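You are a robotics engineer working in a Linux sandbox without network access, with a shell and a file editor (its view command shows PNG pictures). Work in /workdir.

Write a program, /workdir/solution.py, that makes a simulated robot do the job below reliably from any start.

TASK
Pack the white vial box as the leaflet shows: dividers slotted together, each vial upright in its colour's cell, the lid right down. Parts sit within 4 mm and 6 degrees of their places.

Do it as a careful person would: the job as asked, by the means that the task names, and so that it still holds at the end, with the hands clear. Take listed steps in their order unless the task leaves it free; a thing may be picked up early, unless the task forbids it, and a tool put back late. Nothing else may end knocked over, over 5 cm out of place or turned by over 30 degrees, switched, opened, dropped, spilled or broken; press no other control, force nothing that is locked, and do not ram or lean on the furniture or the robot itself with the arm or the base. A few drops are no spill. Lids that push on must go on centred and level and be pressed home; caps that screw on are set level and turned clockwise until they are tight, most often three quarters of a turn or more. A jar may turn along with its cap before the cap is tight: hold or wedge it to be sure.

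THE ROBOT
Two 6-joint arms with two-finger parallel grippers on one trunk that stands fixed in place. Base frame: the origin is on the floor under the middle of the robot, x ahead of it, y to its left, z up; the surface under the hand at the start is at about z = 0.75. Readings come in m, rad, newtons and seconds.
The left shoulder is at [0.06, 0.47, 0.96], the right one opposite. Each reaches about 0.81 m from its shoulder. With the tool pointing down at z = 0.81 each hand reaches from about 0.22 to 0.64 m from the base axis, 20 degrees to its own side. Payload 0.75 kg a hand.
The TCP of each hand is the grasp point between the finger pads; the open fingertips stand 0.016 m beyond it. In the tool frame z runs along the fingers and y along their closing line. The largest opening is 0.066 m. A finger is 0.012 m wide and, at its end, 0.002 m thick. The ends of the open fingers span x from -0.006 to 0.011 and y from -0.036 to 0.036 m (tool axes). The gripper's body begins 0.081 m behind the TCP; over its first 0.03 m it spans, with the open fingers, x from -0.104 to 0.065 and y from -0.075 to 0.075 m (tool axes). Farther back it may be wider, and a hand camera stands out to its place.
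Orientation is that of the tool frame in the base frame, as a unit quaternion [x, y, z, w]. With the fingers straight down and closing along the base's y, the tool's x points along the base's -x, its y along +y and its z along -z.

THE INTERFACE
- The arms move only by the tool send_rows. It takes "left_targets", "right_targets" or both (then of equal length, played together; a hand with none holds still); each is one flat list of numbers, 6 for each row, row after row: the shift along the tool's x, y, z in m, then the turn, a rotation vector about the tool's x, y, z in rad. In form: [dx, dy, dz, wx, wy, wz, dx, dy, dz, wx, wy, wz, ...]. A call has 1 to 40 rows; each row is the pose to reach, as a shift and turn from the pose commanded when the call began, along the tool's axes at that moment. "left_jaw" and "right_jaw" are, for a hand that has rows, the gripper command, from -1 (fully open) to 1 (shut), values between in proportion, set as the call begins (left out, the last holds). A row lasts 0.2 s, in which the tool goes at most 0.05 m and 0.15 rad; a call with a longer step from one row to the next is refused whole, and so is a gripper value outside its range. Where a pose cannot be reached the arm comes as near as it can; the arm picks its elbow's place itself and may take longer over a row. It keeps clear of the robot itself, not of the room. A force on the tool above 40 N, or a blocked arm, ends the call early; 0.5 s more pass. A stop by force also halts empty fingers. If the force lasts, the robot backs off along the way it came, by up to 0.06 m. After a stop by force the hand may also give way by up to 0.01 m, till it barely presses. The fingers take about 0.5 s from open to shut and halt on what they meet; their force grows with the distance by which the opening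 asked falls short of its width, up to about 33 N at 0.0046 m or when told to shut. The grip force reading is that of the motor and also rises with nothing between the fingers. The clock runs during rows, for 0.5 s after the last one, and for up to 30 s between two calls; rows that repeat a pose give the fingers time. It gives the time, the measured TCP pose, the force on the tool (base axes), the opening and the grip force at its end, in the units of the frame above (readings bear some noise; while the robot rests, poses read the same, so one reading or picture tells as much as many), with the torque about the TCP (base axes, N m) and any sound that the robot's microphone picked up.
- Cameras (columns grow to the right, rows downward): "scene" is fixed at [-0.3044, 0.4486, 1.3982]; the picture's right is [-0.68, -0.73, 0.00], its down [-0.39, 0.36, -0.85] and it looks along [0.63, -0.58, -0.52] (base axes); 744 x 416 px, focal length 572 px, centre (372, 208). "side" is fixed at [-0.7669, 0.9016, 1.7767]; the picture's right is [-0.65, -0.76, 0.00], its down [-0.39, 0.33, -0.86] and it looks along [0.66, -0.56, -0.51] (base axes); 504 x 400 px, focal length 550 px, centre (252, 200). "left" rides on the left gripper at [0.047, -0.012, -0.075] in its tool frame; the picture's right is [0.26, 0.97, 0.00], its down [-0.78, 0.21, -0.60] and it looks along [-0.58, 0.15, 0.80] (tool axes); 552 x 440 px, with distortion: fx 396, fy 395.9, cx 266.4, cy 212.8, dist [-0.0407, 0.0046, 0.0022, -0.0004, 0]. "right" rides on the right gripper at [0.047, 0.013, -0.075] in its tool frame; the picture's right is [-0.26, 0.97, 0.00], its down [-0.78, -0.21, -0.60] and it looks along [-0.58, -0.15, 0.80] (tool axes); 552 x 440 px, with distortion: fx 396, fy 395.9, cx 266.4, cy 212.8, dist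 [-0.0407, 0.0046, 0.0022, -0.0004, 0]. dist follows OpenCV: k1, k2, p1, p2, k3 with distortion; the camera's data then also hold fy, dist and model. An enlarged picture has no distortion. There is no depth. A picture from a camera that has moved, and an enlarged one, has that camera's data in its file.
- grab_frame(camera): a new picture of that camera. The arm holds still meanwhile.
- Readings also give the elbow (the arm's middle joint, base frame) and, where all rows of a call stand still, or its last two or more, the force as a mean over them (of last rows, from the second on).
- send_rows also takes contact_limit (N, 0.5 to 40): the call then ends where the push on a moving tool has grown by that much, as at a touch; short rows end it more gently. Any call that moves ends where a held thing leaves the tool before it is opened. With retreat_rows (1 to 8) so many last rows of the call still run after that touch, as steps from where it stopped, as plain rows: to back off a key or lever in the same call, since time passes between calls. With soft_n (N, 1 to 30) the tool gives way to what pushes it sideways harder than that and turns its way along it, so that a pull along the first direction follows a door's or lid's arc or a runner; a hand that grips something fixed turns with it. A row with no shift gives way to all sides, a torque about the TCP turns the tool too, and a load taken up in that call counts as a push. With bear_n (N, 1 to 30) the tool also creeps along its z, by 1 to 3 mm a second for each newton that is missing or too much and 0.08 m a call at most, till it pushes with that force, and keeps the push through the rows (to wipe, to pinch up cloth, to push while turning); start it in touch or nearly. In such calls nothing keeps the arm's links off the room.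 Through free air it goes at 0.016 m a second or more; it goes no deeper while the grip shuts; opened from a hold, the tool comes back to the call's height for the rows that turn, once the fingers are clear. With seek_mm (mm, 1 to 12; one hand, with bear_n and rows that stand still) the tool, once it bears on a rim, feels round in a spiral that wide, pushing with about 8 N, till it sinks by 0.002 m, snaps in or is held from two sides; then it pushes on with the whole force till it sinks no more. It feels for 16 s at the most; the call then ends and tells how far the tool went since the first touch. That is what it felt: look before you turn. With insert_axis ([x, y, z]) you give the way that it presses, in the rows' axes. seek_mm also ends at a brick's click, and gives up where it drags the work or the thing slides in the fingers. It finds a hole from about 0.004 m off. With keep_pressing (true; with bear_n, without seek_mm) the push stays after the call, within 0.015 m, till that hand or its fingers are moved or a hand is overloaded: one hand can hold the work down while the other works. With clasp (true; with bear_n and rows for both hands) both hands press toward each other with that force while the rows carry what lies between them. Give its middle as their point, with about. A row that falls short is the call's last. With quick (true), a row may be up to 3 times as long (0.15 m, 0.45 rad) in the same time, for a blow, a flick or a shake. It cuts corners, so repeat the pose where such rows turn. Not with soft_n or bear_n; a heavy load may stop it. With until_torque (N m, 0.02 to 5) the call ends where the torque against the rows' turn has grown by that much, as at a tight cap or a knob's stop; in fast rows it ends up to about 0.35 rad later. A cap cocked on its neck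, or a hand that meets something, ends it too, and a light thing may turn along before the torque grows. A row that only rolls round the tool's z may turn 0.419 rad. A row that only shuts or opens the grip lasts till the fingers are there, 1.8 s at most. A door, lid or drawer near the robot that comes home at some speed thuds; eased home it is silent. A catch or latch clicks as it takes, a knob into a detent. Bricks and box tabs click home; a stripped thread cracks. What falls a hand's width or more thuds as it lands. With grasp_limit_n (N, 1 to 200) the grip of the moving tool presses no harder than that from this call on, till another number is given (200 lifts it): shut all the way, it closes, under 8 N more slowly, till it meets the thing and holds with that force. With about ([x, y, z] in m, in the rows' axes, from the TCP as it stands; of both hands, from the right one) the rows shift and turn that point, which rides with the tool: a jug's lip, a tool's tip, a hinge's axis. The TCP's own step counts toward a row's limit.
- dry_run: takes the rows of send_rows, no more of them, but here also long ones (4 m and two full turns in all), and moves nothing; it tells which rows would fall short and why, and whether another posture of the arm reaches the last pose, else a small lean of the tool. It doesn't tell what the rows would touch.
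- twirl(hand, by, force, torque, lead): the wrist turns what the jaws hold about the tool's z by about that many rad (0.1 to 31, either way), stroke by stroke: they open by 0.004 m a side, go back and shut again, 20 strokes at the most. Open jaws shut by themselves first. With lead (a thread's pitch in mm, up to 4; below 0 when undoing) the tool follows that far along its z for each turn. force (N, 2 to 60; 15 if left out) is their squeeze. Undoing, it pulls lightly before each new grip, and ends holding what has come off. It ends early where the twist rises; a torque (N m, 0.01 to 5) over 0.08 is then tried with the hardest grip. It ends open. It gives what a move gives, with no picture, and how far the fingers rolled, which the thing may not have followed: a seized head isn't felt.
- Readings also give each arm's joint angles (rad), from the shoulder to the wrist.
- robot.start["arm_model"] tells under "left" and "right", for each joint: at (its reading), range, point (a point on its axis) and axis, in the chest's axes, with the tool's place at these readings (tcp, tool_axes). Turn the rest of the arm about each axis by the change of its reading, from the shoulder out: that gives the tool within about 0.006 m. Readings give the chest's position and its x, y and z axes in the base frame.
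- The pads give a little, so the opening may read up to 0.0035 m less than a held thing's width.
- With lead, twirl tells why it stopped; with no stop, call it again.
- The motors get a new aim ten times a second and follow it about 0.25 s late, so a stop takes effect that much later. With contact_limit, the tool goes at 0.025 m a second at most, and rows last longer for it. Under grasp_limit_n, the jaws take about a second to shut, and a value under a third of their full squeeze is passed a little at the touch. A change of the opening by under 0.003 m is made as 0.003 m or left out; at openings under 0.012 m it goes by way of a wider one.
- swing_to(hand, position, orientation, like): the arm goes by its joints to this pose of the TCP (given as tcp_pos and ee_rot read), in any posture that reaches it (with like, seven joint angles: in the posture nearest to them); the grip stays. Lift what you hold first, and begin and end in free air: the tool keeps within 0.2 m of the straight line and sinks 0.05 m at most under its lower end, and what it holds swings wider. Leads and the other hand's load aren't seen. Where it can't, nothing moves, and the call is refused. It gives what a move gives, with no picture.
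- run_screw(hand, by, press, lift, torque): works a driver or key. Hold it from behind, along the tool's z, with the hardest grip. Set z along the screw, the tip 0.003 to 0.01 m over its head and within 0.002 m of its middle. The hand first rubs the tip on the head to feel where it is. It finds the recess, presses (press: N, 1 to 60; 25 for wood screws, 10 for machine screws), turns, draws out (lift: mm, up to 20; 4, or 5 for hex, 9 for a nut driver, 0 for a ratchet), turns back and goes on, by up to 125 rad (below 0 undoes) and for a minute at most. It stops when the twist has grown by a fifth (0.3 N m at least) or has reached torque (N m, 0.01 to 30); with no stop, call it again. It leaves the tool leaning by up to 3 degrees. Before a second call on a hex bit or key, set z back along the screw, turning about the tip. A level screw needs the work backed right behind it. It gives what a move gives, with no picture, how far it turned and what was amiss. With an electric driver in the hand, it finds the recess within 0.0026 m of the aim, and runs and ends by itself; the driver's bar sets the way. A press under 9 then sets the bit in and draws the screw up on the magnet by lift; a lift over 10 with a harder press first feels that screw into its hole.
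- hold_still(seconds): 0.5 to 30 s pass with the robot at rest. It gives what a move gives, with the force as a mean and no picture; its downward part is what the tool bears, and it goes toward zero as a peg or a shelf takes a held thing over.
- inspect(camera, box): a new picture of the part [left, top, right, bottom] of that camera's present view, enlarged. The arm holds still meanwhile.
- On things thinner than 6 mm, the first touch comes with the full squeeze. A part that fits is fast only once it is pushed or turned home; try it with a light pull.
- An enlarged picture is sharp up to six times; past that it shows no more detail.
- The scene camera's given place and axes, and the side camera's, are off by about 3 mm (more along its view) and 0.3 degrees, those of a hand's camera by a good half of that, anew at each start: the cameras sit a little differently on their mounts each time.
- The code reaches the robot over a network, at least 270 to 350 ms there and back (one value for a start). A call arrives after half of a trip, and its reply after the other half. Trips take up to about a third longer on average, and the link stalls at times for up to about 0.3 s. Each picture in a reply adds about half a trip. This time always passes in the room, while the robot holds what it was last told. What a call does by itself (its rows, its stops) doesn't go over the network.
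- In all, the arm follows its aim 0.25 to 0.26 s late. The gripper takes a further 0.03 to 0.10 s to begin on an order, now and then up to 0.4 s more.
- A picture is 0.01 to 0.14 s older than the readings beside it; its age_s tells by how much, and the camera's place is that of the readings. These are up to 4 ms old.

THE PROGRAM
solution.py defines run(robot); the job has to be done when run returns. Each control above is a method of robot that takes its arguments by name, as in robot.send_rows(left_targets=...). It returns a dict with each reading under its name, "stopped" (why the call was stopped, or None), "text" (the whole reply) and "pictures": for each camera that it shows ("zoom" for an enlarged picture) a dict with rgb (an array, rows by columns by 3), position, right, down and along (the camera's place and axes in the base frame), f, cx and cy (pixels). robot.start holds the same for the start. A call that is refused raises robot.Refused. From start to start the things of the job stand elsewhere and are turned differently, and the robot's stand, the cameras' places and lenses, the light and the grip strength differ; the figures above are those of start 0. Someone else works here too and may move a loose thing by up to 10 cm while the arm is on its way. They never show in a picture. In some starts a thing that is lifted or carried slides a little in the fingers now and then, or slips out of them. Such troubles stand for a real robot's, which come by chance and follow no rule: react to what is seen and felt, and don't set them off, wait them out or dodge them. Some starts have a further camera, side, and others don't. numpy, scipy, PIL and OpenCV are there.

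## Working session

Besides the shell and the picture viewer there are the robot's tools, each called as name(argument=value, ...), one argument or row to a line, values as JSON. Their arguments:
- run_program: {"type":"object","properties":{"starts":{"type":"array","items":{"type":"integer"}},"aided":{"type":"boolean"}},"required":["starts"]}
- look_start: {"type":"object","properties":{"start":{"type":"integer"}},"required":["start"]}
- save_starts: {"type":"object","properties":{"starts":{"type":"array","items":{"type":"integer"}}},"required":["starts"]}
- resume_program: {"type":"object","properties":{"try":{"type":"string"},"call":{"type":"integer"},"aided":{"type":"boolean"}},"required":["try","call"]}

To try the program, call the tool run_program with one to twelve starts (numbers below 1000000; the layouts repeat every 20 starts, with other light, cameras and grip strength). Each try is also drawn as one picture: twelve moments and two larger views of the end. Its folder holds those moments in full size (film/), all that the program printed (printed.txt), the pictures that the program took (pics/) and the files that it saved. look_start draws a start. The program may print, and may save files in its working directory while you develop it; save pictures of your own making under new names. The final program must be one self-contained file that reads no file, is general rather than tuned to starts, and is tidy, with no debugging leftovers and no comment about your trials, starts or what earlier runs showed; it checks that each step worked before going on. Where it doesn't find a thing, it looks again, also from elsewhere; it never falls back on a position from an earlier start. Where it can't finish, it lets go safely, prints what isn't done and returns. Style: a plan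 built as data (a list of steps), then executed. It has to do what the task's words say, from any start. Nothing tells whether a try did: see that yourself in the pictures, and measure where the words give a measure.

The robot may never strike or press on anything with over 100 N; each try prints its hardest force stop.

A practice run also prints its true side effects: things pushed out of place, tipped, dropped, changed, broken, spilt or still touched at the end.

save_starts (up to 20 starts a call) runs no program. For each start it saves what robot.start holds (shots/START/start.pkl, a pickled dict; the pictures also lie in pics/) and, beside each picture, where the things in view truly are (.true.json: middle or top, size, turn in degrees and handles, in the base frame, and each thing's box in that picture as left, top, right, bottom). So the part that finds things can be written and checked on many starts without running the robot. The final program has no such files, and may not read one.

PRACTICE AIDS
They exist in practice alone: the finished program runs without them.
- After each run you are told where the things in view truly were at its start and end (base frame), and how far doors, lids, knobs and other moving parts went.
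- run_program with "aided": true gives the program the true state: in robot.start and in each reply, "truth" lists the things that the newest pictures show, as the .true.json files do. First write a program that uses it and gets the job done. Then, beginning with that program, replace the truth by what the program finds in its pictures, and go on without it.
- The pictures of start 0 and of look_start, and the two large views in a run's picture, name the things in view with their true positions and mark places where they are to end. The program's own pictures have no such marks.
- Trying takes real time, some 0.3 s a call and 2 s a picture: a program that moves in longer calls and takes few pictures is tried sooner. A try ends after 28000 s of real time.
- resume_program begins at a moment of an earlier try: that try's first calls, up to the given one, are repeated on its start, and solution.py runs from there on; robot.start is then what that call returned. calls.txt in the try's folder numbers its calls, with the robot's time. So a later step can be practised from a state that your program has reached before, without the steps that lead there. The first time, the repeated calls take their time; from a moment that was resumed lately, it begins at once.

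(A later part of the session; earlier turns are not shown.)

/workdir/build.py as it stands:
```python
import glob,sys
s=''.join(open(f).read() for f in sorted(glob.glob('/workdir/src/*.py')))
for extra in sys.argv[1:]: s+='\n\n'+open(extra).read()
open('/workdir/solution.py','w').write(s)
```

run_program(
  starts=[0,1,2,3,4,5,6,7,8,9],
  aided=true,
)

```text
start 0: the program ran to its end; ended at 48 s after 32 calls; force stops 0; side effects: none; picture: runs/015_start0/film.png
truly, at the start (base frame, m): white vial box middle [0.365, -0.104, 0.778], turned -65.0 degrees; long card divider middle [0.303, -0.325, 0.78], turned -87.0 degrees; short card divider middle [0.236, -0.282, 0.78], turned -87.0 degrees; short card divider middle [0.239, -0.348, 0.78], turned -87.0 degrees; short card divider middle [0.242, -0.414, 0.78], turned -87.0 degrees; white box lid middle [0.405, -0.317, 0.78], turned -83.0 degrees; red sealed vial middle [0.372, 0.165, 0.793], turned -90.0 degrees; red sealed vial middle [0.308, 0.115, 0.793], turned -90.0 degrees; yellow sealed vial middle [0.308, 0.215, 0.793], turned -90.0 degrees; yellow sealed vial middle [0.372, 0.065, 0.793], turned -90.0 degrees; green sealed vial middle [0.216, -0.127, 0.789], turned -88.0 degrees; green sealed vial middle [0.372, 0.215, 0.793], turned -90.0 degrees; blue sealed vial middle [0.372, 0.115, 0.793], turned -90.0 degrees; blue sealed vial middle [0.308, 0.165, 0.793], turned -90.0 degrees; vial stand middle [0.34, 0.14, 0.761], turned -90.0 degrees; headspace cap middle [0.555, -0.31, 0.821], turned -90.0 degrees
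truly, at the end (base frame, m): white vial box middle [0.365, -0.104, 0.778], turned -65.0 degrees; long card divider middle [0.303, -0.325, 0.78], turned -87.0 degrees; short card divider middle [0.236, -0.282, 0.78], turned -87.0 degrees; short card divider middle [0.239, -0.348, 0.78], turned -87.0 degrees; short card divider middle [0.242, -0.414, 0.78], turned -87.0 degrees; white box lid middle [0.405, -0.317, 0.78], turned -83.0 degrees; red sealed vial middle [0.372, 0.165, 0.793], turned -90.0 degrees; red sealed vial middle [0.308, 0.115, 0.793], turned -90.0 degrees; yellow sealed vial middle [0.308, 0.215, 0.793], turned -90.0 degrees; yellow sealed vial middle [0.372, 0.065, 0.793], turned -90.0 degrees; green sealed vial middle [0.216, -0.127, 0.789], turned -88.0 degrees; green sealed vial middle [0.372, 0.215, 0.793], turned -90.0 degrees; blue sealed vial middle [0.372, 0.115, 0.793], turned -90.0 degrees; blue sealed vial middle [0.308, 0.165, 0.793], turned -90.0 degrees; vial stand middle [0.34, 0.14, 0.761], turned -90.0 degrees; vial box leaflet middle [0.579, 0.127, 0.883], turned -83.0 degrees
right 73 [ 0.32 -0.21  2.09  0.45  1.16 -1.41] [ 0.33 -0.29  1.  ] [-2.09 -1.58 -0.19 -0.04  0.27  0.18]
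right 73 [0.87 0.7  0.54 0.17 1.69 2.48] [ 0.4  -0.02  1.06] [-2.33  1.03 -6.27 -0.29  0.45 -0.28]
right 73 [ 1.    0.36  1.07 -0.24  1.83 -1.15] [ 0.34 -0.13  1.07] [-0.13 -3.67  3.03 -0.06 -0.02  0.67]
right 73 [1.04 0.12 1.75 0.   1.27 0.52] [ 0.25 -0.14  0.96] [-3.3  -1.3   0.78  0.36 -0.02  0.09]
left 6 [ 0.84  0.17  1.64  0.34  1.03 -0.87] [0.33 0.09 0.99] [-1.17 -0.06  1.3   0.06  0.25 -0.1 ]
left 65 [1.22 0.87 0.54 0.   1.73 2.27] [ 0.26 -0.06  0.96] [-2.34 -0.86 -6.07  0.5   0.29  0.25]
left 65 [0.78 0.14 1.69 0.08 1.07 2.84] [0.36 0.15 0.98] [ 1.8   0.83  1.06 -0.07 -0.01  0.73]
left 65 [ 0.96  0.41  1.06 -0.02  1.94 -0.09] [0.31 0.13 1.05] [ 2.18  1.22 -1.67  0.04 -0.38 -0.66]

start 1: the program ran to its end; ended at 43 s after 32 calls; force stops 0; side effects: none; picture: runs/015_start1/film.png
truly, at the start (base frame, m): white vial box middle [0.419, -0.129, 0.778], turned -78.0 degrees; long card divider middle [0.365, -0.325, 0.78], turned -69.0 degrees; short card divider middle [0.288, -0.305, 0.78], turned -69.0 degrees; short card divider middle [0.312, -0.367, 0.78], turned -69.0 degrees; short card divider middle [0.335, -0.429, 0.78], turned -69.0 degrees; white box lid middle [0.473, -0.29, 0.78], turned -18.0 degrees; red sealed vial middle [0.422, 0.165, 0.793], turned -90.0 degrees; red sealed vial middle [0.358, 0.115, 0.793], turned -90.0 degrees; yellow sealed vial middle [0.358, 0.215, 0.793], turned -90.0 degrees; yellow sealed vial middle [0.422, 0.065, 0.793], turned -90.0 degrees; green sealed vial middle [0.322, -0.125, 0.789], turned -166.0 degrees; green sealed vial middle [0.422, 0.215, 0.793], turned -90.0 degrees; blue sealed vial middle [0.422, 0.115, 0.793], turned -90.0 degrees; blue sealed vial middle [0.358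, 0.165, 0.793], turned -90.0 degrees; vial stand middle [0.39, 0.14, 0.761], turned -90.0 degrees; divider holder middle [0.382, -0.34, 0.759], turned -69.0 degrees
truly, at the end (base frame, m): white vial box middle [0.419, -0.129, 0.778], turned -78.0 degrees; long card divider middle [0.365, -0.325, 0.78], turned -69.0 degrees; short card divider middle [0.288, -0.305, 0.78], turned -69.0 degrees; short card divider middle [0.312, -0.367, 0.78], turned -69.0 degrees; short card divider middle [0.335, -0.429, 0.78], turned -69.0 degrees; white box lid middle [0.473, -0.29, 0.78], turned -18.0 degrees; red sealed vial middle [0.422, 0.165, 0.793], turned -90.0 degrees; red sealed vial middle [0.358, 0.115, 0.793], turned -90.0 degrees; yellow sealed vial middle [0.358, 0.215, 0.793], turned -90.0 degrees; yellow sealed vial middle [0.422, 0.065, 0.793], turned -90.0 degrees; green sealed vial middle [0.322, -0.125, 0.789], turned -166.0 degrees; green sealed vial middle [0.422, 0.215, 0.793], turned -90.0 degrees; blue sealed vial middle [0.422, 0.115, 0.793], turned -90.0 degrees; blue sealed vial middle [0.358, 0.165, 0.793], turned -90.0 degrees; vial stand middle [0.39, 0.14, 0.761], turned -90.0 degrees; vial box leaflet middle [0.614, 0.169, 0.883], turned -93.0 degrees
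right 73 [ 0.58 -0.41  2.25  0.24  0.92 -0.58] [ 0.29 -0.27  1.  ] [-3.14  0.44 -1.75 -0.26 -0.07 -0.22]
right 73 [0.95 0.81 0.62 0.   1.71 2.  ] [ 0.38 -0.02  0.97] [-2.04 -0.11 -5.83 -0.38  0.49 -0.25]
right 73 [ 0.84  0.31  1.15 -0.26  1.62 -1.8 ] [ 0.4  -0.16  1.06] [-2.45 -3.26  2.42 -0.12 -0.34  0.02]
right 73 [0.98 0.31 1.48 0.   1.35 0.98] [ 0.31 -0.1   0.96] [-3.16  0.26  2.68  0.23  0.11 -0.34]
left 4 [ 1.1   0.24  1.53 -0.03  0.93  0.06] [0.3  0.02 1.  ] [-1.55  1.87  1.54 -0.16  0.21 -0.53]
left 67 [0.92 0.69 0.59 0.   1.86 1.96] [0.38 0.05 1.04] [ 1.32  2.67 -4.83  0.55  0.19  0.67]
left 67 [ 0.18 -0.13  2.06  0.47  1.17 -1.57] [0.36 0.33 0.98] [-1.27  1.94 -0.13  0.08  0.43 -0.02]
left 67 [ 0.9   0.43  1.01 -0.17  1.9  -0.71] [0.36 0.15 1.05] [ 3.01 -0.26 -1.77 -0.13 -0.3   0.39]

start 2: the program ran to its end; ended at 50 s after 32 calls; force stops 0; side effects: none; picture: runs/015_start2/film.png
truly, at the start (base frame, m): white vial box middle [0.371, -0.168, 0.778], turned -75.0 degrees; long card divider middle [0.322, -0.368, 0.78], turned -93.0 degrees; short card divider middle [0.26, -0.319, 0.78], turned -93.0 degrees; short card divider middle [0.257, -0.385, 0.78], turned -93.0 degrees; short card divider middle [0.254, -0.451, 0.78], turned -93.0 degrees; white box lid middle [0.431, -0.38, 0.78], turned -105.0 degrees; red sealed vial middle [0.372, 0.115, 0.793], turned -90.0 degrees; red sealed vial middle [0.308, 0.065, 0.793], turned -90.0 degrees; yellow sealed vial middle [0.308, 0.165, 0.793], turned -90.0 degrees; yellow sealed vial middle [0.355, -0.023, 0.789], turned 152.0 degrees; green sealed vial middle [0.216, -0.067, 0.789], turned 136.0 degrees; green sealed vial middle [0.372, 0.165, 0.793], turned -90.0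 degrees; blue sealed vial middle [0.372, 0.065, 0.793], turned -90.0 degrees; blue sealed vial middle [0.308, 0.115, 0.793], turned -90.0 degrees; headspace cap middle [0.555, -0.36, 0.821], turned -90.0 degrees; headspace cap middle [0.563, -0.412, 0.821], turned -90.0 degrees
truly, at the end (base frame, m): white vial box middle [0.371, -0.168, 0.778], turned -75.0 degrees; long card divider middle [0.322, -0.368, 0.78], turned -93.0 degrees; short card divider middle [0.26, -0.319, 0.78], turned -93.0 degrees; short card divider middle [0.257, -0.385, 0.78], turned -93.0 degrees; short card divider middle [0.254, -0.451, 0.78], turned -93.0 degrees; white box lid middle [0.431, -0.38, 0.78], turned -105.0 degrees; red sealed vial middle [0.372, 0.115, 0.793], turned -90.0 degrees; red sealed vial middle [0.308, 0.065, 0.793], turned -90.0 degrees; yellow sealed vial middle [0.308, 0.165, 0.793], turned -90.0 degrees; yellow sealed vial middle [0.355, -0.023, 0.789], turned 152.0 degrees; green sealed vial middle [0.216, -0.067, 0.789], turned 136.0 degrees; green sealed vial middle [0.372, 0.165, 0.793], turned -90.0 degrees; blue sealed vial middle [0.372, 0.065, 0.793], turned -90.0 degrees; blue sealed vial middle [0.308, 0.115, 0.793], turned -90.0 degrees; vial stand middle [0.34, 0.09, 0.761], turned -90.0 degrees; divider holder middle [0.332, -0.389, 0.759], turned -93.0 degrees
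right 83 [ 0.53 -0.65  2.42  0.25  1.   -0.61] [ 0.24 -0.31  1.  ] [-2.76 -0.17 -2.95  0.14 -0.14  0.12]
right 83 [0.83 0.71 0.5  0.   1.93 2.4 ] [ 0.41 -0.09  1.06] [-2.83 -0.71 -5.51 -0.16  0.65 -0.32]
right 83 [ 0.9   0.17  1.35 -0.25  1.72 -1.22] [ 0.34 -0.19  1.07] [-1.12 -2.53  1.83 -0.33 -0.1   0.28]
right 83 [0.66 0.14 1.62 0.11 1.14 2.72] [ 0.4  -0.18  1.  ] [ 1.36 -0.13  1.1  -0.01 -0.18 -0.42]
left 4 [ 0.92  0.34  1.38  0.29  1.08 -0.75] [0.33 0.02 0.99] [-1.29 -1.35  3.46  0.3   0.33 -0.15]
left 61 [1.03 0.66 0.65 0.   1.83 2.07] [0.33 0.03 1.04] [-3.47 -1.04 -4.52  0.6   0.34  0.16]
left 61 [0.82 0.19 1.61 0.07 1.09 2.89] [0.36 0.12 0.98] [ 2.42  1.41  1.27 -0.2  -0.22  0.81]
left 61 [ 0.31 -0.28  2.21  0.46  1.11 -1.45] [0.31 0.31 0.98] [-1.78  1.05 -0.18 -0.14  0.17  0.11]

start 3: the program ran to its end; ended at 45 s after 32 calls; force stops 0; side effects: none; picture: runs/015_start3/film.png
truly, at the start (base frame, m): white vial box middle [0.366, -0.039, 0.778], turned -94.0 degrees; long card divider middle [0.315, -0.268, 0.78], turned -96.0 degrees; short card divider middle [0.254, -0.216, 0.78], turned -96.0 degrees; short card divider middle [0.248, -0.281, 0.78], turned -96.0 degrees; short card divider middle [0.242, -0.347, 0.78], turned -96.0 degrees; white box lid middle [0.49, -0.211, 0.775], turned 91.0 degrees; red sealed vial middle [0.372, 0.215, 0.793], turned -90.0 degrees; red sealed vial middle [0.308, 0.165, 0.793], turned -90.0 degrees; yellow sealed vial middle [0.308, 0.265, 0.793], turned -90.0 degrees; yellow sealed vial middle [0.28, 0.029, 0.789], turned -179.0 degrees; green sealed vial middle [0.236, 0.064, 0.789], turned -6.0 degrees; green sealed vial middle [0.324, 0.372, 0.789], turned 143.0 degrees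; blue sealed vial middle [0.372, 0.165, 0.793], turned -90.0 degrees; blue sealed vial middle [0.308, 0.215, 0.793], turned -90.0 degrees; vial stand middle [0.34, 0.19, 0.761], turned -90.0 degrees; vial box leaflet middle [0.58, 0.23, 0.883], turned -94.0 degrees
truly, at the end (base frame, m): white vial box middle [0.366, -0.039, 0.778], turned -94.0 degrees; long card divider middle [0.315, -0.268, 0.78], turned -96.0 degrees; short card divider middle [0.254, -0.216, 0.78], turned -96.0 degrees; short card divider middle [0.248, -0.281, 0.78], turned -96.0 degrees; short card divider middle [0.242, -0.347, 0.78], turned -96.0 degrees; white box lid middle [0.49, -0.211, 0.775], turned 91.0 degrees; red sealed vial middle [0.372, 0.215, 0.793], turned -90.0 degrees; red sealed vial middle [0.308, 0.165, 0.793], turned -90.0 degrees; yellow sealed vial middle [0.308, 0.265, 0.793], turned -90.0 degrees; yellow sealed vial middle [0.28, 0.029, 0.789], turned -179.0 degrees; green sealed vial middle [0.236, 0.064, 0.789], turned -6.0 degrees; green sealed vial middle [0.324, 0.372, 0.789], turned 143.0 degrees; blue sealed vial middle [0.372, 0.165, 0.793], turned -90.0 degrees; blue sealed vial middle [0.308, 0.215, 0.793], turned -90.0 degrees; vial stand middle [0.34, 0.19, 0.761], turned -90.0 degrees; vial box leaflet middle [0.58, 0.23, 0.883], turned -94.0 degrees
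right 49 [ 0.52 -0.12  1.99  0.43  1.08 -1.22] [ 0.33 -0.23  1.  ] [-2.09 -0.48  0.22  0.08  0.43 -0.02]
right 49 [0.85 0.7  0.5  0.18 1.74 2.46] [ 0.4  -0.03  1.07] [-2.07  1.42 -6.54 -0.49  0.45  0.02]
right 49 [ 1.03  0.5   0.84 -0.27  1.79 -1.64] [ 0.36 -0.07  1.06] [ 1.52 -2.07  4.57 -0.51 -0.13  0.7 ]
right 49 [1.12 0.3  1.5  0.   1.35 0.59] [ 0.26 -0.08  0.96] [-3.58 -1.52  2.55  0.41  0.23 -0.13]
left 20 [ 0.72  0.02  1.83  0.38  1.03 -1.01] [0.33 0.15 0.99] [-2.29 -0.17  0.82 -0.    0.35  0.  ]
left 65 [0.95 0.71 0.68 0.   1.75 2.52] [0.37 0.04 1.01] [-1.7  -0.47 -4.9   0.24  0.57  0.32]
left 65 [0.67 0.03 1.82 0.11 1.05 2.72] [0.37 0.2  0.98] [ 2.56  0.09  0.12  0.03 -0.08  0.68]
left 65 [ 0.9   0.25  1.3  -0.04  1.85 -0.16] [0.3  0.18 1.05] [ 2.53  0.69 -0.31  0.14 -0.33 -0.23]

start 4: the program ran to its end; ended at 46 s after 32 calls; force stops 0; side effects: none; picture: runs/015_start4/film.png
truly, at the start (base frame, m): white vial box middle [0.367, -0.06, 0.778], turned -107.0 degrees; long card divider middle [0.322, -0.275, 0.78], turned -84.0 degrees; short card divider middle [0.253, -0.235, 0.78], turned -84.0 degrees; short card divider middle [0.26, -0.301, 0.78], turned -84.0 degrees; short card divider middle [0.266, -0.367, 0.78], turned -84.0 degrees; white box lid middle [0.422, -0.276, 0.78], turned -106.0 degrees; red sealed vial middle [0.372, 0.215, 0.793], turned -90.0 degrees; red sealed vial middle [0.308, 0.165, 0.793], turned -90.0 degrees; yellow sealed vial middle [0.308, 0.265, 0.793], turned -90.0 degrees; yellow sealed vial middle [0.306, 0.04, 0.789], turned 103.0 degrees; green sealed vial middle [0.308, 0.115, 0.793], turned -90.0 degrees; green sealed vial middle [0.35, 0.366, 0.789], turned -157.0 degrees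; blue sealed vial middle [0.372, 0.165, 0.793], turned -90.0 degrees; blue sealed vial middle [0.308, 0.215, 0.793], turned -90.0 degrees; vial stand middle [0.34, 0.19, 0.761], turned -90.0 degrees; vial box leaflet middle [0.589, 0.204, 0.883], turned -96.0 degrees
truly, at the end (base frame, m): white vial box middle [0.367, -0.06, 0.778], turned -107.0 degrees; long card divider middle [0.322, -0.275, 0.78], turned -84.0 degrees; short card divider middle [0.253, -0.235, 0.78], turned -84.0 degrees; short card divider middle [0.26, -0.301, 0.78], turned -84.0 degrees; short card divider middle [0.266, -0.367, 0.78], turned -84.0 degrees; white box lid middle [0.422, -0.276, 0.78], turned -106.0 degrees; red sealed vial middle [0.372, 0.215, 0.793], turned -90.0 degrees; red sealed vial middle [0.308, 0.165, 0.793], turned -90.0 degrees; yellow sealed vial middle [0.308, 0.265, 0.793], turned -90.0 degrees; yellow sealed vial middle [0.306, 0.04, 0.789], turned 103.0 degrees; green sealed vial middle [0.308, 0.115, 0.793], turned -90.0 degrees; green sealed vial middle [0.35, 0.366, 0.789], turned -157.0 degrees; blue sealed vial middle [0.372, 0.165, 0.793], turned -90.0 degrees; blue sealed vial middle [0.308, 0.215, 0.793], turned -90.0 degrees; vial stand middle [0.34, 0.19, 0.761], turned -90.0 degrees; vial box leaflet middle [0.589, 0.204, 0.883], turned -96.0 degrees
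right 58 [ 0.93 -0.38  2.23  0.06  0.85 -0.15] [ 0.24 -0.21  1.  ] [-3.39  1.28 -2.06 -0.28 -0.37  0.05]
right 58 [1.04 0.84 0.6  0.23 1.57 2.1 ] [0.32 0.05 0.97] [-1.39  0.63 -7.06 -0.59 -0.03 -0.43]
right 58 [ 0.9   0.36  1.07 -0.09  1.47 -2.77] [ 0.39 -0.08  1.07] [ 0.56 -2.29  2.55  0.26 -0.42 -0.  ]
right 58 [ 0.96  0.15  1.52 -0.02  1.73 -0.09] [ 0.27 -0.18  1.02] [-3.11 -1.83  1.34 -0.07  0.09 -0.07]
left 14 [ 0.76  0.07  1.77  0.37  1.02 -0.96] [0.33 0.13 0.99] [-2.43  0.24  1.12  0.06  0.09 -0.1 ]
left 65 [0.94 0.71 0.68 0.   1.75 2.51] [0.37 0.04 1.01] [-2.41 -1.31 -4.88  0.16  0.16 -0.  ]
left 65 [0.67 0.03 1.82 0.11 1.05 2.72] [0.37 0.2  0.98] [ 3.4   0.03 -0.08  0.02  0.09  0.48]
left 65 [ 0.9   0.25  1.3  -0.04  1.85 -0.16] [0.3  0.18 1.05] [ 2.49  1.14 -0.44  0.    0.04 -0.61]

start 5: the program ran to its end; ended at 47 s after 32 calls; force stops 0; side effects: none; picture: runs/015_start5/film.png
truly, at the start (base frame, m): white vial box middle [0.42, -0.2, 0.778], turned -90.0 degrees; long card divider middle [0.362, -0.41, 0.78], turned -82.0 degrees; short card divider middle [0.291, -0.374, 0.78], turned -82.0 degrees; short card divider middle [0.301, -0.439, 0.78], turned -82.0 degrees; short card divider middle [0.31, -0.505, 0.78], turned -82.0 degrees; white box lid middle [0.493, -0.366, 0.78], turned 169.0 degrees; red sealed vial middle [0.422, 0.065, 0.793], turned -90.0 degrees; red sealed vial middle [0.358, 0.015, 0.793], turned -90.0 degrees; yellow sealed vial middle [0.358, 0.115, 0.793], turned -90.0 degrees; yellow sealed vial middle [0.301, -0.137, 0.789], turned 163.0 degrees; green sealed vial middle [0.358, -0.035, 0.793], turned -90.0 degrees; green sealed vial middle [0.422, 0.115, 0.793], turned -90.0 degrees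; blue sealed vial middle [0.422, 0.015, 0.793], turned -90.0 degrees; blue sealed vial middle [0.358, 0.065, 0.793], turned -90.0 degrees; vial stand middle [0.39, 0.04, 0.761], turned -90.0 degrees; headspace cap middle [0.605, -0.41, 0.821], turned -90.0 degrees
truly, at the end (base frame, m): white vial box middle [0.42, -0.2, 0.778], turned -90.0 degrees; long card divider middle [0.362, -0.41, 0.78], turned -82.0 degrees; short card divider middle [0.291, -0.374, 0.78], turned -82.0 degrees; short card divider middle [0.301, -0.439, 0.78], turned -82.0 degrees; short card divider middle [0.31, -0.505, 0.78], turned -82.0 degrees; white box lid middle [0.493, -0.366, 0.78], turned 169.0 degrees; red sealed vial middle [0.422, 0.065, 0.793], turned -90.0 degrees; red sealed vial middle [0.358, 0.015, 0.793], turned -90.0 degrees; yellow sealed vial middle [0.358, 0.115, 0.793], turned -90.0 degrees; yellow sealed vial middle [0.301, -0.137, 0.789], turned 163.0 degrees; green sealed vial middle [0.358, -0.035, 0.793], turned -90.0 degrees; green sealed vial middle [0.422, 0.115, 0.793], turned -90.0 degrees; blue sealed vial middle [0.422, 0.015, 0.793], turned -90.0 degrees; blue sealed vial middle [0.358, 0.065, 0.793], turned -90.0 degrees; vial stand middle [0.39, 0.04, 0.761], turned -90.0 degrees; divider holder middle [0.375, -0.429, 0.759], turned -82.0 degrees
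right 87 [ 0.27 -0.51  2.33  0.35  1.03 -0.92] [ 0.29 -0.34  1.  ] [-2.97 -0.86 -2.09  0.07  0.11 -0.13]
right 87 [0.77 0.76 0.55 0.19 1.65 2.37] [ 0.45 -0.05  1.03] [-1.26  0.94 -6.81 -0.44  0.27 -0.38]
right 87 [ 0.76  0.21  1.3  -0.26  1.69 -1.36] [ 0.39 -0.22  1.07] [-3.99 -2.38  1.47 -0.13 -0.33 -0.17]
right 87 [0.53 0.21 1.53 0.14 1.18 2.58] [ 0.45 -0.21  1.  ] [ 2.81 -1.35 -1.11 -0.01 -0.08 -0.84]
left 3 [ 0.88  0.57  1.02  0.29  1.23 -0.75] [ 0.38 -0.01  1.01] [ -6.53  -1.99 -10.49  -0.84  -0.75   0.35]
left 40 [ 0.91 -0.25  2.18  0.08  0.78 -0.19] [0.27 0.19 0.98] [-3.06  2.11 -1.84  0.12 -0.27  0.15]
left 40 [0.82 0.61 0.96 0.18 1.39 2.37] [0.41 0.04 0.99] [ 1.71  3.96 -5.26  0.45  0.21  0.96]
left 40 [0.99 0.67 0.66 0.13 2.04 0.51] [0.3  0.06 1.04] [ 0.85  3.05 -3.25 -0.01 -0.34 -0.81]

start 6: the program ran to its end; ended at 45 s after 32 calls; force stops 0; side effects: none; picture: runs/015_start6/film.png
truly, at the start (base frame, m): white vial box middle [0.419, -0.115, 0.778], turned -74.0 degrees; long card divider middle [0.381, -0.316, 0.78], turned -86.0 degrees; short card divider middle [0.313, -0.274, 0.78], turned -86.0 degrees; short card divider middle [0.318, -0.34, 0.78], turned -86.0 degrees; short card divider middle [0.322, -0.406, 0.78], turned -86.0 degrees; white box lid middle [0.509, -0.371, 0.78], turned -20.0 degrees; red sealed vial middle [0.422, 0.165, 0.793], turned -90.0 degrees; red sealed vial middle [0.358, 0.115, 0.793], turned -90.0 degrees; yellow sealed vial middle [0.358, 0.215, 0.793], turned -90.0 degrees; yellow sealed vial middle [0.422, 0.065, 0.793], turned -90.0 degrees; green sealed vial middle [0.402, -0.007, 0.789], turned 9.0 degrees; green sealed vial middle [0.285, 0.196, 0.789], turned -177.0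 degrees; blue sealed vial middle [0.422, 0.115, 0.793], turned -90.0 degrees; blue sealed vial middle [0.358, 0.165, 0.793], turned -90.0 degrees; vial stand middle [0.39, 0.14, 0.761], turned -90.0 degrees; divider holder middle [0.392, -0.335, 0.759], turned -86.0 degrees
truly, at the end (base frame, m): white vial box middle [0.419, -0.115, 0.778], turned -74.0 degrees; long card divider middle [0.381, -0.316, 0.78], turned -86.0 degrees; short card divider middle [0.313, -0.274, 0.78], turned -86.0 degrees; short card divider middle [0.318, -0.34, 0.78], turned -86.0 degrees; short card divider middle [0.322, -0.406, 0.78], turned -86.0 degrees; white box lid middle [0.509, -0.371, 0.78], turned -20.0 degrees; red sealed vial middle [0.422, 0.165, 0.793], turned -90.0 degrees; red sealed vial middle [0.358, 0.115, 0.793], turned -90.0 degrees; yellow sealed vial middle [0.358, 0.215, 0.793], turned -90.0 degrees; yellow sealed vial middle [0.422, 0.065, 0.793], turned -90.0 degrees; green sealed vial middle [0.402, -0.007, 0.789], turned 9.0 degrees; green sealed vial middle [0.285, 0.196, 0.789], turned -177.0 degrees; blue sealed vial middle [0.422, 0.115, 0.793], turned -90.0 degrees; blue sealed vial middle [0.358, 0.165, 0.793], turned -90.0 degrees; vial stand middle [0.39, 0.14, 0.761], turned -90.0 degrees; divider holder middle [0.392, -0.335, 0.759], turned -86.0 degrees
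right 68 [ 0.63 -0.38  2.24  0.22  0.9  -0.52] [ 0.29 -0.26  1.  ] [-3.86  0.9  -1.91  0.01  0.06  0.04]
right 68 [0.87 0.81 0.53 0.   1.8  1.92] [ 0.42 -0.05  1.  ] [-3.15 -0.48 -5.73 -0.44  0.39 -0.16]
right 68 [ 0.65  0.5   1.09 -0.    1.56 -1.97] [ 0.45 -0.17  0.99] [-2.16 -2.13  3.57 -0.28 -0.16  0.13]
right 68 [1.   0.35 1.42 0.   1.37 1.  ] [ 0.31 -0.09  0.96] [-3.15 -0.37  2.82  0.34  0.11 -0.11]
left 5 [ 1.09  0.2   1.6  -0.02  0.91  0.05] [0.29 0.03 0.99] [-1.81  1.18  0.78 -0.14  0.32 -0.7 ]
left 67 [0.92 0.71 0.55 0.   1.88 1.97] [0.38 0.05 1.04] [ 0.92  1.48 -5.07  0.26  0.02  0.67]
left 67 [ 0.18 -0.13  2.07  0.47  1.17 -1.57] [0.36 0.33 0.98] [-0.55  1.5  -0.25  0.    0.35 -0.  ]
left 67 [ 0.9   0.42  1.03 -0.17  1.89 -0.71] [0.35 0.15 1.05] [ 2.39 -0.6  -1.97 -0.11 -0.46  0.23]

start 7: the program ran to its end; ended at 48 s after 32 calls; force stops 0; side effects: none; picture: runs/015_start7/film.png
truly, at the start (base frame, m): white vial box middle [0.372, -0.061, 0.778], turned -79.0 degrees; long card divider middle [0.306, -0.267, 0.78], turned -86.0 degrees; short card divider middle [0.238, -0.226, 0.78], turned -86.0 degrees; short card divider middle [0.243, -0.292, 0.78], turned -86.0 degrees; short card divider middle [0.248, -0.358, 0.78], turned -86.0 degrees; white box lid middle [0.401, -0.243, 0.78], turned 23.0 degrees; red sealed vial middle [0.372, 0.215, 0.793], turned -90.0 degrees; red sealed vial middle [0.308, 0.165, 0.793], turned -90.0 degrees; yellow sealed vial middle [0.308, 0.265, 0.793], turned -90.0 degrees; yellow sealed vial middle [0.372, 0.115, 0.793], turned -90.0 degrees; green sealed vial middle [0.263, 0.05, 0.789], turned -52.0 degrees; green sealed vial middle [0.372, 0.265, 0.793], turned -90.0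 degrees; blue sealed vial middle [0.372, 0.165, 0.793], turned -90.0 degrees; blue sealed vial middle [0.308, 0.215, 0.793], turned -90.0 degrees; vial stand middle [0.34, 0.19, 0.761], turned -90.0 degrees; headspace cap middle [0.555, -0.26, 0.821], turned -90.0 degrees
truly, at the end (base frame, m): white vial box middle [0.372, -0.061, 0.778], turned -79.0 degrees; long card divider middle [0.306, -0.267, 0.78], turned -86.0 degrees; short card divider middle [0.238, -0.226, 0.78], turned -86.0 degrees; short card divider middle [0.243, -0.292, 0.78], turned -86.0 degrees; short card divider middle [0.248, -0.358, 0.78], turned -86.0 degrees; white box lid middle [0.401, -0.243, 0.78], turned 23.0 degrees; red sealed vial middle [0.372, 0.215, 0.793], turned -90.0 degrees; red sealed vial middle [0.308, 0.165, 0.793], turned -90.0 degrees; yellow sealed vial middle [0.308, 0.265, 0.793], turned -90.0 degrees; yellow sealed vial middle [0.372, 0.115, 0.793], turned -90.0 degrees; green sealed vial middle [0.263, 0.05, 0.789], turned -52.0 degrees; green sealed vial middle [0.372, 0.265, 0.793], turned -90.0 degrees; blue sealed vial middle [0.372, 0.165, 0.793], turned -90.0 degrees; blue sealed vial middle [0.308, 0.215, 0.793], turned -90.0 degrees; vial stand middle [0.34, 0.19, 0.761], turned -90.0 degrees; vial box leaflet middle [0.589, 0.17, 0.883], turned -98.0 degrees
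right 59 [ 0.91 -0.37  2.22  0.08  0.86 -0.17] [ 0.25 -0.21  1.  ] [-2.98  1.94 -1.91 -0.19 -0.05  0.09]
right 59 [1.03 0.84 0.59 0.23 1.58 2.09] [0.33 0.05 0.97] [-1.31  0.31 -7.45 -0.66  0.13 -0.28]
right 59 [ 0.89  0.37  1.06 -0.09  1.47 -2.78] [ 0.39 -0.08  1.07] [ 0.42 -3.91  2.31  0.4  -0.14  0.13]
right 59 [ 0.94  0.17  1.5  -0.03  1.73 -0.11] [ 0.28 -0.19  1.02] [-2.73 -2.48  1.87  0.06  0.04  0.1 ]
left 16 [ 1.15 -0.02  1.87 -0.06  0.85  0.13] [0.25 0.08 1.  ] [-2.68  2.01  0.04 -0.1  -0.01 -0.91]
left 65 [0.94 0.7  0.69 0.   1.75 2.51] [0.37 0.04 1.01] [ 0.09  3.21 -4.99  0.24  0.41  0.97]
left 65 [ 0.02 -0.33  2.25  0.46  1.24 -1.71] [0.3  0.38 0.98] [-0.85  1.74 -0.37 -0.04  0.43  0.18]
left 65 [0.65 0.02 1.6  0.11 1.28 2.73] [0.38 0.21 1.05] [-2.57 -0.73 -3.17  0.06  0.08  0.17]

start 8: the program ran to its end; ended at 47 s after 32 calls; force stops 0; side effects: none; picture: runs/015_start8/film.png
truly, at the start (base frame, m): white vial box middle [0.423, -0.21, 0.778], turned -91.0 degrees; long card divider middle [0.354, -0.421, 0.78], turned -114.0 degrees; short card divider middle [0.313, -0.353, 0.78], turned -114.0 degrees; short card divider middle [0.286, -0.413, 0.78], turned -114.0 degrees; short card divider middle [0.26, -0.474, 0.78], turned -114.0 degrees; white box lid middle [0.445, -0.481, 0.78], turned 57.0 degrees; red sealed vial middle [0.422, 0.065, 0.793], turned -90.0 degrees; red sealed vial middle [0.358, 0.015, 0.793], turned -90.0 degrees; yellow sealed vial middle [0.358, 0.115, 0.793], turned -90.0 degrees; yellow sealed vial middle [0.415, -0.096, 0.789], turned 68.0 degrees; green sealed vial middle [0.358, -0.035, 0.793], turned -90.0 degrees; green sealed vial middle [0.422, 0.115, 0.793], turned -90.0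 degrees; blue sealed vial middle [0.422, 0.015, 0.793], turned -90.0 degrees; blue sealed vial middle [0.358, 0.065, 0.793], turned -90.0 degrees; vial stand middle [0.39, 0.04, 0.761], turned -90.0 degrees; divider holder middle [0.355, -0.444, 0.759], turned -114.0 degrees
truly, at the end (base frame, m): white vial box middle [0.423, -0.21, 0.778], turned -91.0 degrees; long card divider middle [0.354, -0.421, 0.78], turned -114.0 degrees; short card divider middle [0.313, -0.353, 0.78], turned -114.0 degrees; short card divider middle [0.286, -0.413, 0.78], turned -114.0 degrees; short card divider middle [0.26, -0.474, 0.78], turned -114.0 degrees; white box lid middle [0.445, -0.481, 0.78], turned 57.0 degrees; red sealed vial middle [0.422, 0.065, 0.793], turned -90.0 degrees; red sealed vial middle [0.358, 0.015, 0.793], turned -90.0 degrees; yellow sealed vial middle [0.358, 0.115, 0.793], turned -90.0 degrees; yellow sealed vial middle [0.415, -0.096, 0.789], turned 68.0 degrees; green sealed vial middle [0.358, -0.035, 0.793], turned -90.0 degrees; green sealed vial middle [0.422, 0.115, 0.793], turned -90.0 degrees; blue sealed vial middle [0.422, 0.015, 0.793], turned -90.0 degrees; blue sealed vial middle [0.358, 0.065, 0.793], turned -90.0 degrees; vial stand middle [0.39, 0.04, 0.761], turned -90.0 degrees; divider holder middle [0.355, -0.444, 0.759], turned -114.0 degrees
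right 86 [ 0.22 -0.52  2.33  0.37  1.05 -0.97] [ 0.29 -0.35  1.  ] [-2.7   0.14 -1.86  0.12  0.01 -0.14]
right 86 [0.75 0.72 0.61 0.19 1.63 2.35] [ 0.45 -0.06  1.03] [-2.17  1.05 -6.72 -0.49  0.29  0.02]
right 86 [ 0.74  0.19  1.33 -0.26  1.68 -1.38] [ 0.39 -0.23  1.07] [-2.12 -1.98  1.49 -0.11 -0.22  0.15]
right 86 [ 1.25  0.35  1.37 -0.43  1.52  1.81] [ 0.28 -0.08  1.  ] [-3.52  0.03 -4.56 -0.45  0.38  0.25]
left 3 [ 0.89  0.61  0.94  0.28  1.25 -0.73] [ 0.39 -0.02  1.01] [ -5.7   -0.82 -10.8   -0.77  -0.5    0.25]
left 40 [ 0.91 -0.25  2.18  0.08  0.78 -0.19] [0.27 0.19 0.98] [-3.95  1.   -1.24  0.08 -0.21  0.42]
left 40 [0.82 0.61 0.96 0.18 1.39 2.37] [0.41 0.04 0.99] [ 0.53  1.91 -4.61  0.42  0.11  0.55]
left 40 [0.99 0.67 0.67 0.13 2.04 0.51] [0.3  0.06 1.04] [ 0.96  2.   -2.36  0.1  -0.25 -0.54]

start 9: the program ran to its end; ended at 46 s after 32 calls; force stops 0; side effects: none; picture: runs/015_start9/film.png
truly, at the start (base frame, m): white vial box middle [0.372, -0.082, 0.778], turned -112.0 degrees; long card divider middle [0.327, -0.271, 0.78], turned -88.0 degrees; short card divider middle [0.261, -0.227, 0.78], turned -88.0 degrees; short card divider middle [0.263, -0.293, 0.78], turned -88.0 degrees; short card divider middle [0.264, -0.359, 0.78], turned -88.0 degrees; white box lid middle [0.461, -0.264, 0.779], turned 118.0 degrees; red sealed vial middle [0.372, 0.215, 0.793], turned -90.0 degrees; red sealed vial middle [0.308, 0.165, 0.793], turned -90.0 degrees; yellow sealed vial middle [0.308, 0.265, 0.793], turned -90.0 degrees; yellow sealed vial middle [0.372, 0.115, 0.793], turned -90.0 degrees; green sealed vial middle [0.222, 0.002, 0.789], turned 88.0 degrees; green sealed vial middle [0.372, 0.265, 0.793],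 turned -90.0 degrees; blue sealed vial middle [0.372, 0.165, 0.793], turned -90.0 degrees; blue sealed vial middle [0.308, 0.215, 0.793], turned -90.0 degrees; vial stand middle [0.34, 0.19, 0.761], turned -90.0 degrees; vial box leaflet middle [0.608, 0.221, 0.883], turned -99.0 degrees
truly, at the end (base frame, m): white vial box middle [0.372, -0.082, 0.778], turned -112.0 degrees; long card divider middle [0.327, -0.271, 0.78], turned -88.0 degrees; short card divider middle [0.261, -0.227, 0.78], turned -88.0 degrees; short card divider middle [0.263, -0.293, 0.78], turned -88.0 degrees; short card divider middle [0.264, -0.359, 0.78], turned -88.0 degrees; white box lid middle [0.461, -0.264, 0.779], turned 118.0 degrees; red sealed vial middle [0.372, 0.215, 0.793], turned -90.0 degrees; red sealed vial middle [0.308, 0.165, 0.793], turned -90.0 degrees; yellow sealed vial middle [0.308, 0.265, 0.793], turned -90.0 degrees; yellow sealed vial middle [0.372, 0.115, 0.793], turned -90.0 degrees; green sealed vial middle [0.222, 0.002, 0.789], turned 88.0 degrees; green sealed vial middle [0.372, 0.265, 0.793], turned -90.0 degrees; blue sealed vial middle [0.372, 0.165, 0.793], turned -90.0 degrees; blue sealed vial middle [0.308, 0.215, 0.793], turned -90.0 degrees; vial stand middle [0.34, 0.19, 0.761], turned -90.0 degrees; vial box leaflet middle [0.608, 0.221, 0.883], turned -99.0 degrees
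right 63 [ 0.88 -0.43  2.27  0.09  0.87 -0.21] [ 0.24 -0.22  1.  ] [-3.42  1.37 -1.59 -0.1  -0.01  0.01]
right 63 [0.97 0.79 0.57 0.   1.78 2.02] [ 0.37 -0.02  1.  ] [-2.89  0.05 -5.28 -0.14  0.21 -0.41]
right 63 [ 0.84  0.29  1.18 -0.08  1.42 -2.82] [ 0.4  -0.11  1.07] [ 0.45 -3.06  1.51  0.   -0.    0.19]
right 63 [1.   0.31 1.5  0.12 1.56 0.46] [ 0.26 -0.13  0.97] [-1.71 -1.68 -5.36 -0.41 -0.85 -0.42]
left 14 [ 1.16  0.04  1.81 -0.06  0.86  0.14] [0.25 0.07 1.  ] [-2.71  1.59  0.23  0.04  0.1  -0.58]
left 67 [ 1.26  0.86  0.54 -0.35  2.02  2.2 ] [0.27 0.01 0.98] [-3.45 -0.7  -2.41  0.02  0.42  0.46]
left 67 [ 0.01 -0.31  2.24  0.46  1.24 -1.71] [0.31 0.38 0.98] [-0.93  1.65 -1.26  0.27  0.43  0.11]
left 67 [0.77 0.32 1.19 0.19 1.82 0.8 ] [0.33 0.16 1.05] [ 0.93  2.15 -1.43  0.1  -0.3   0.13]
```

```bash
cd /workdir && sed -i 's/print(a.side,len(V).*; a.look/a.look/' x2.py && python3 build.py x2.py
```

```text
(no output)
```

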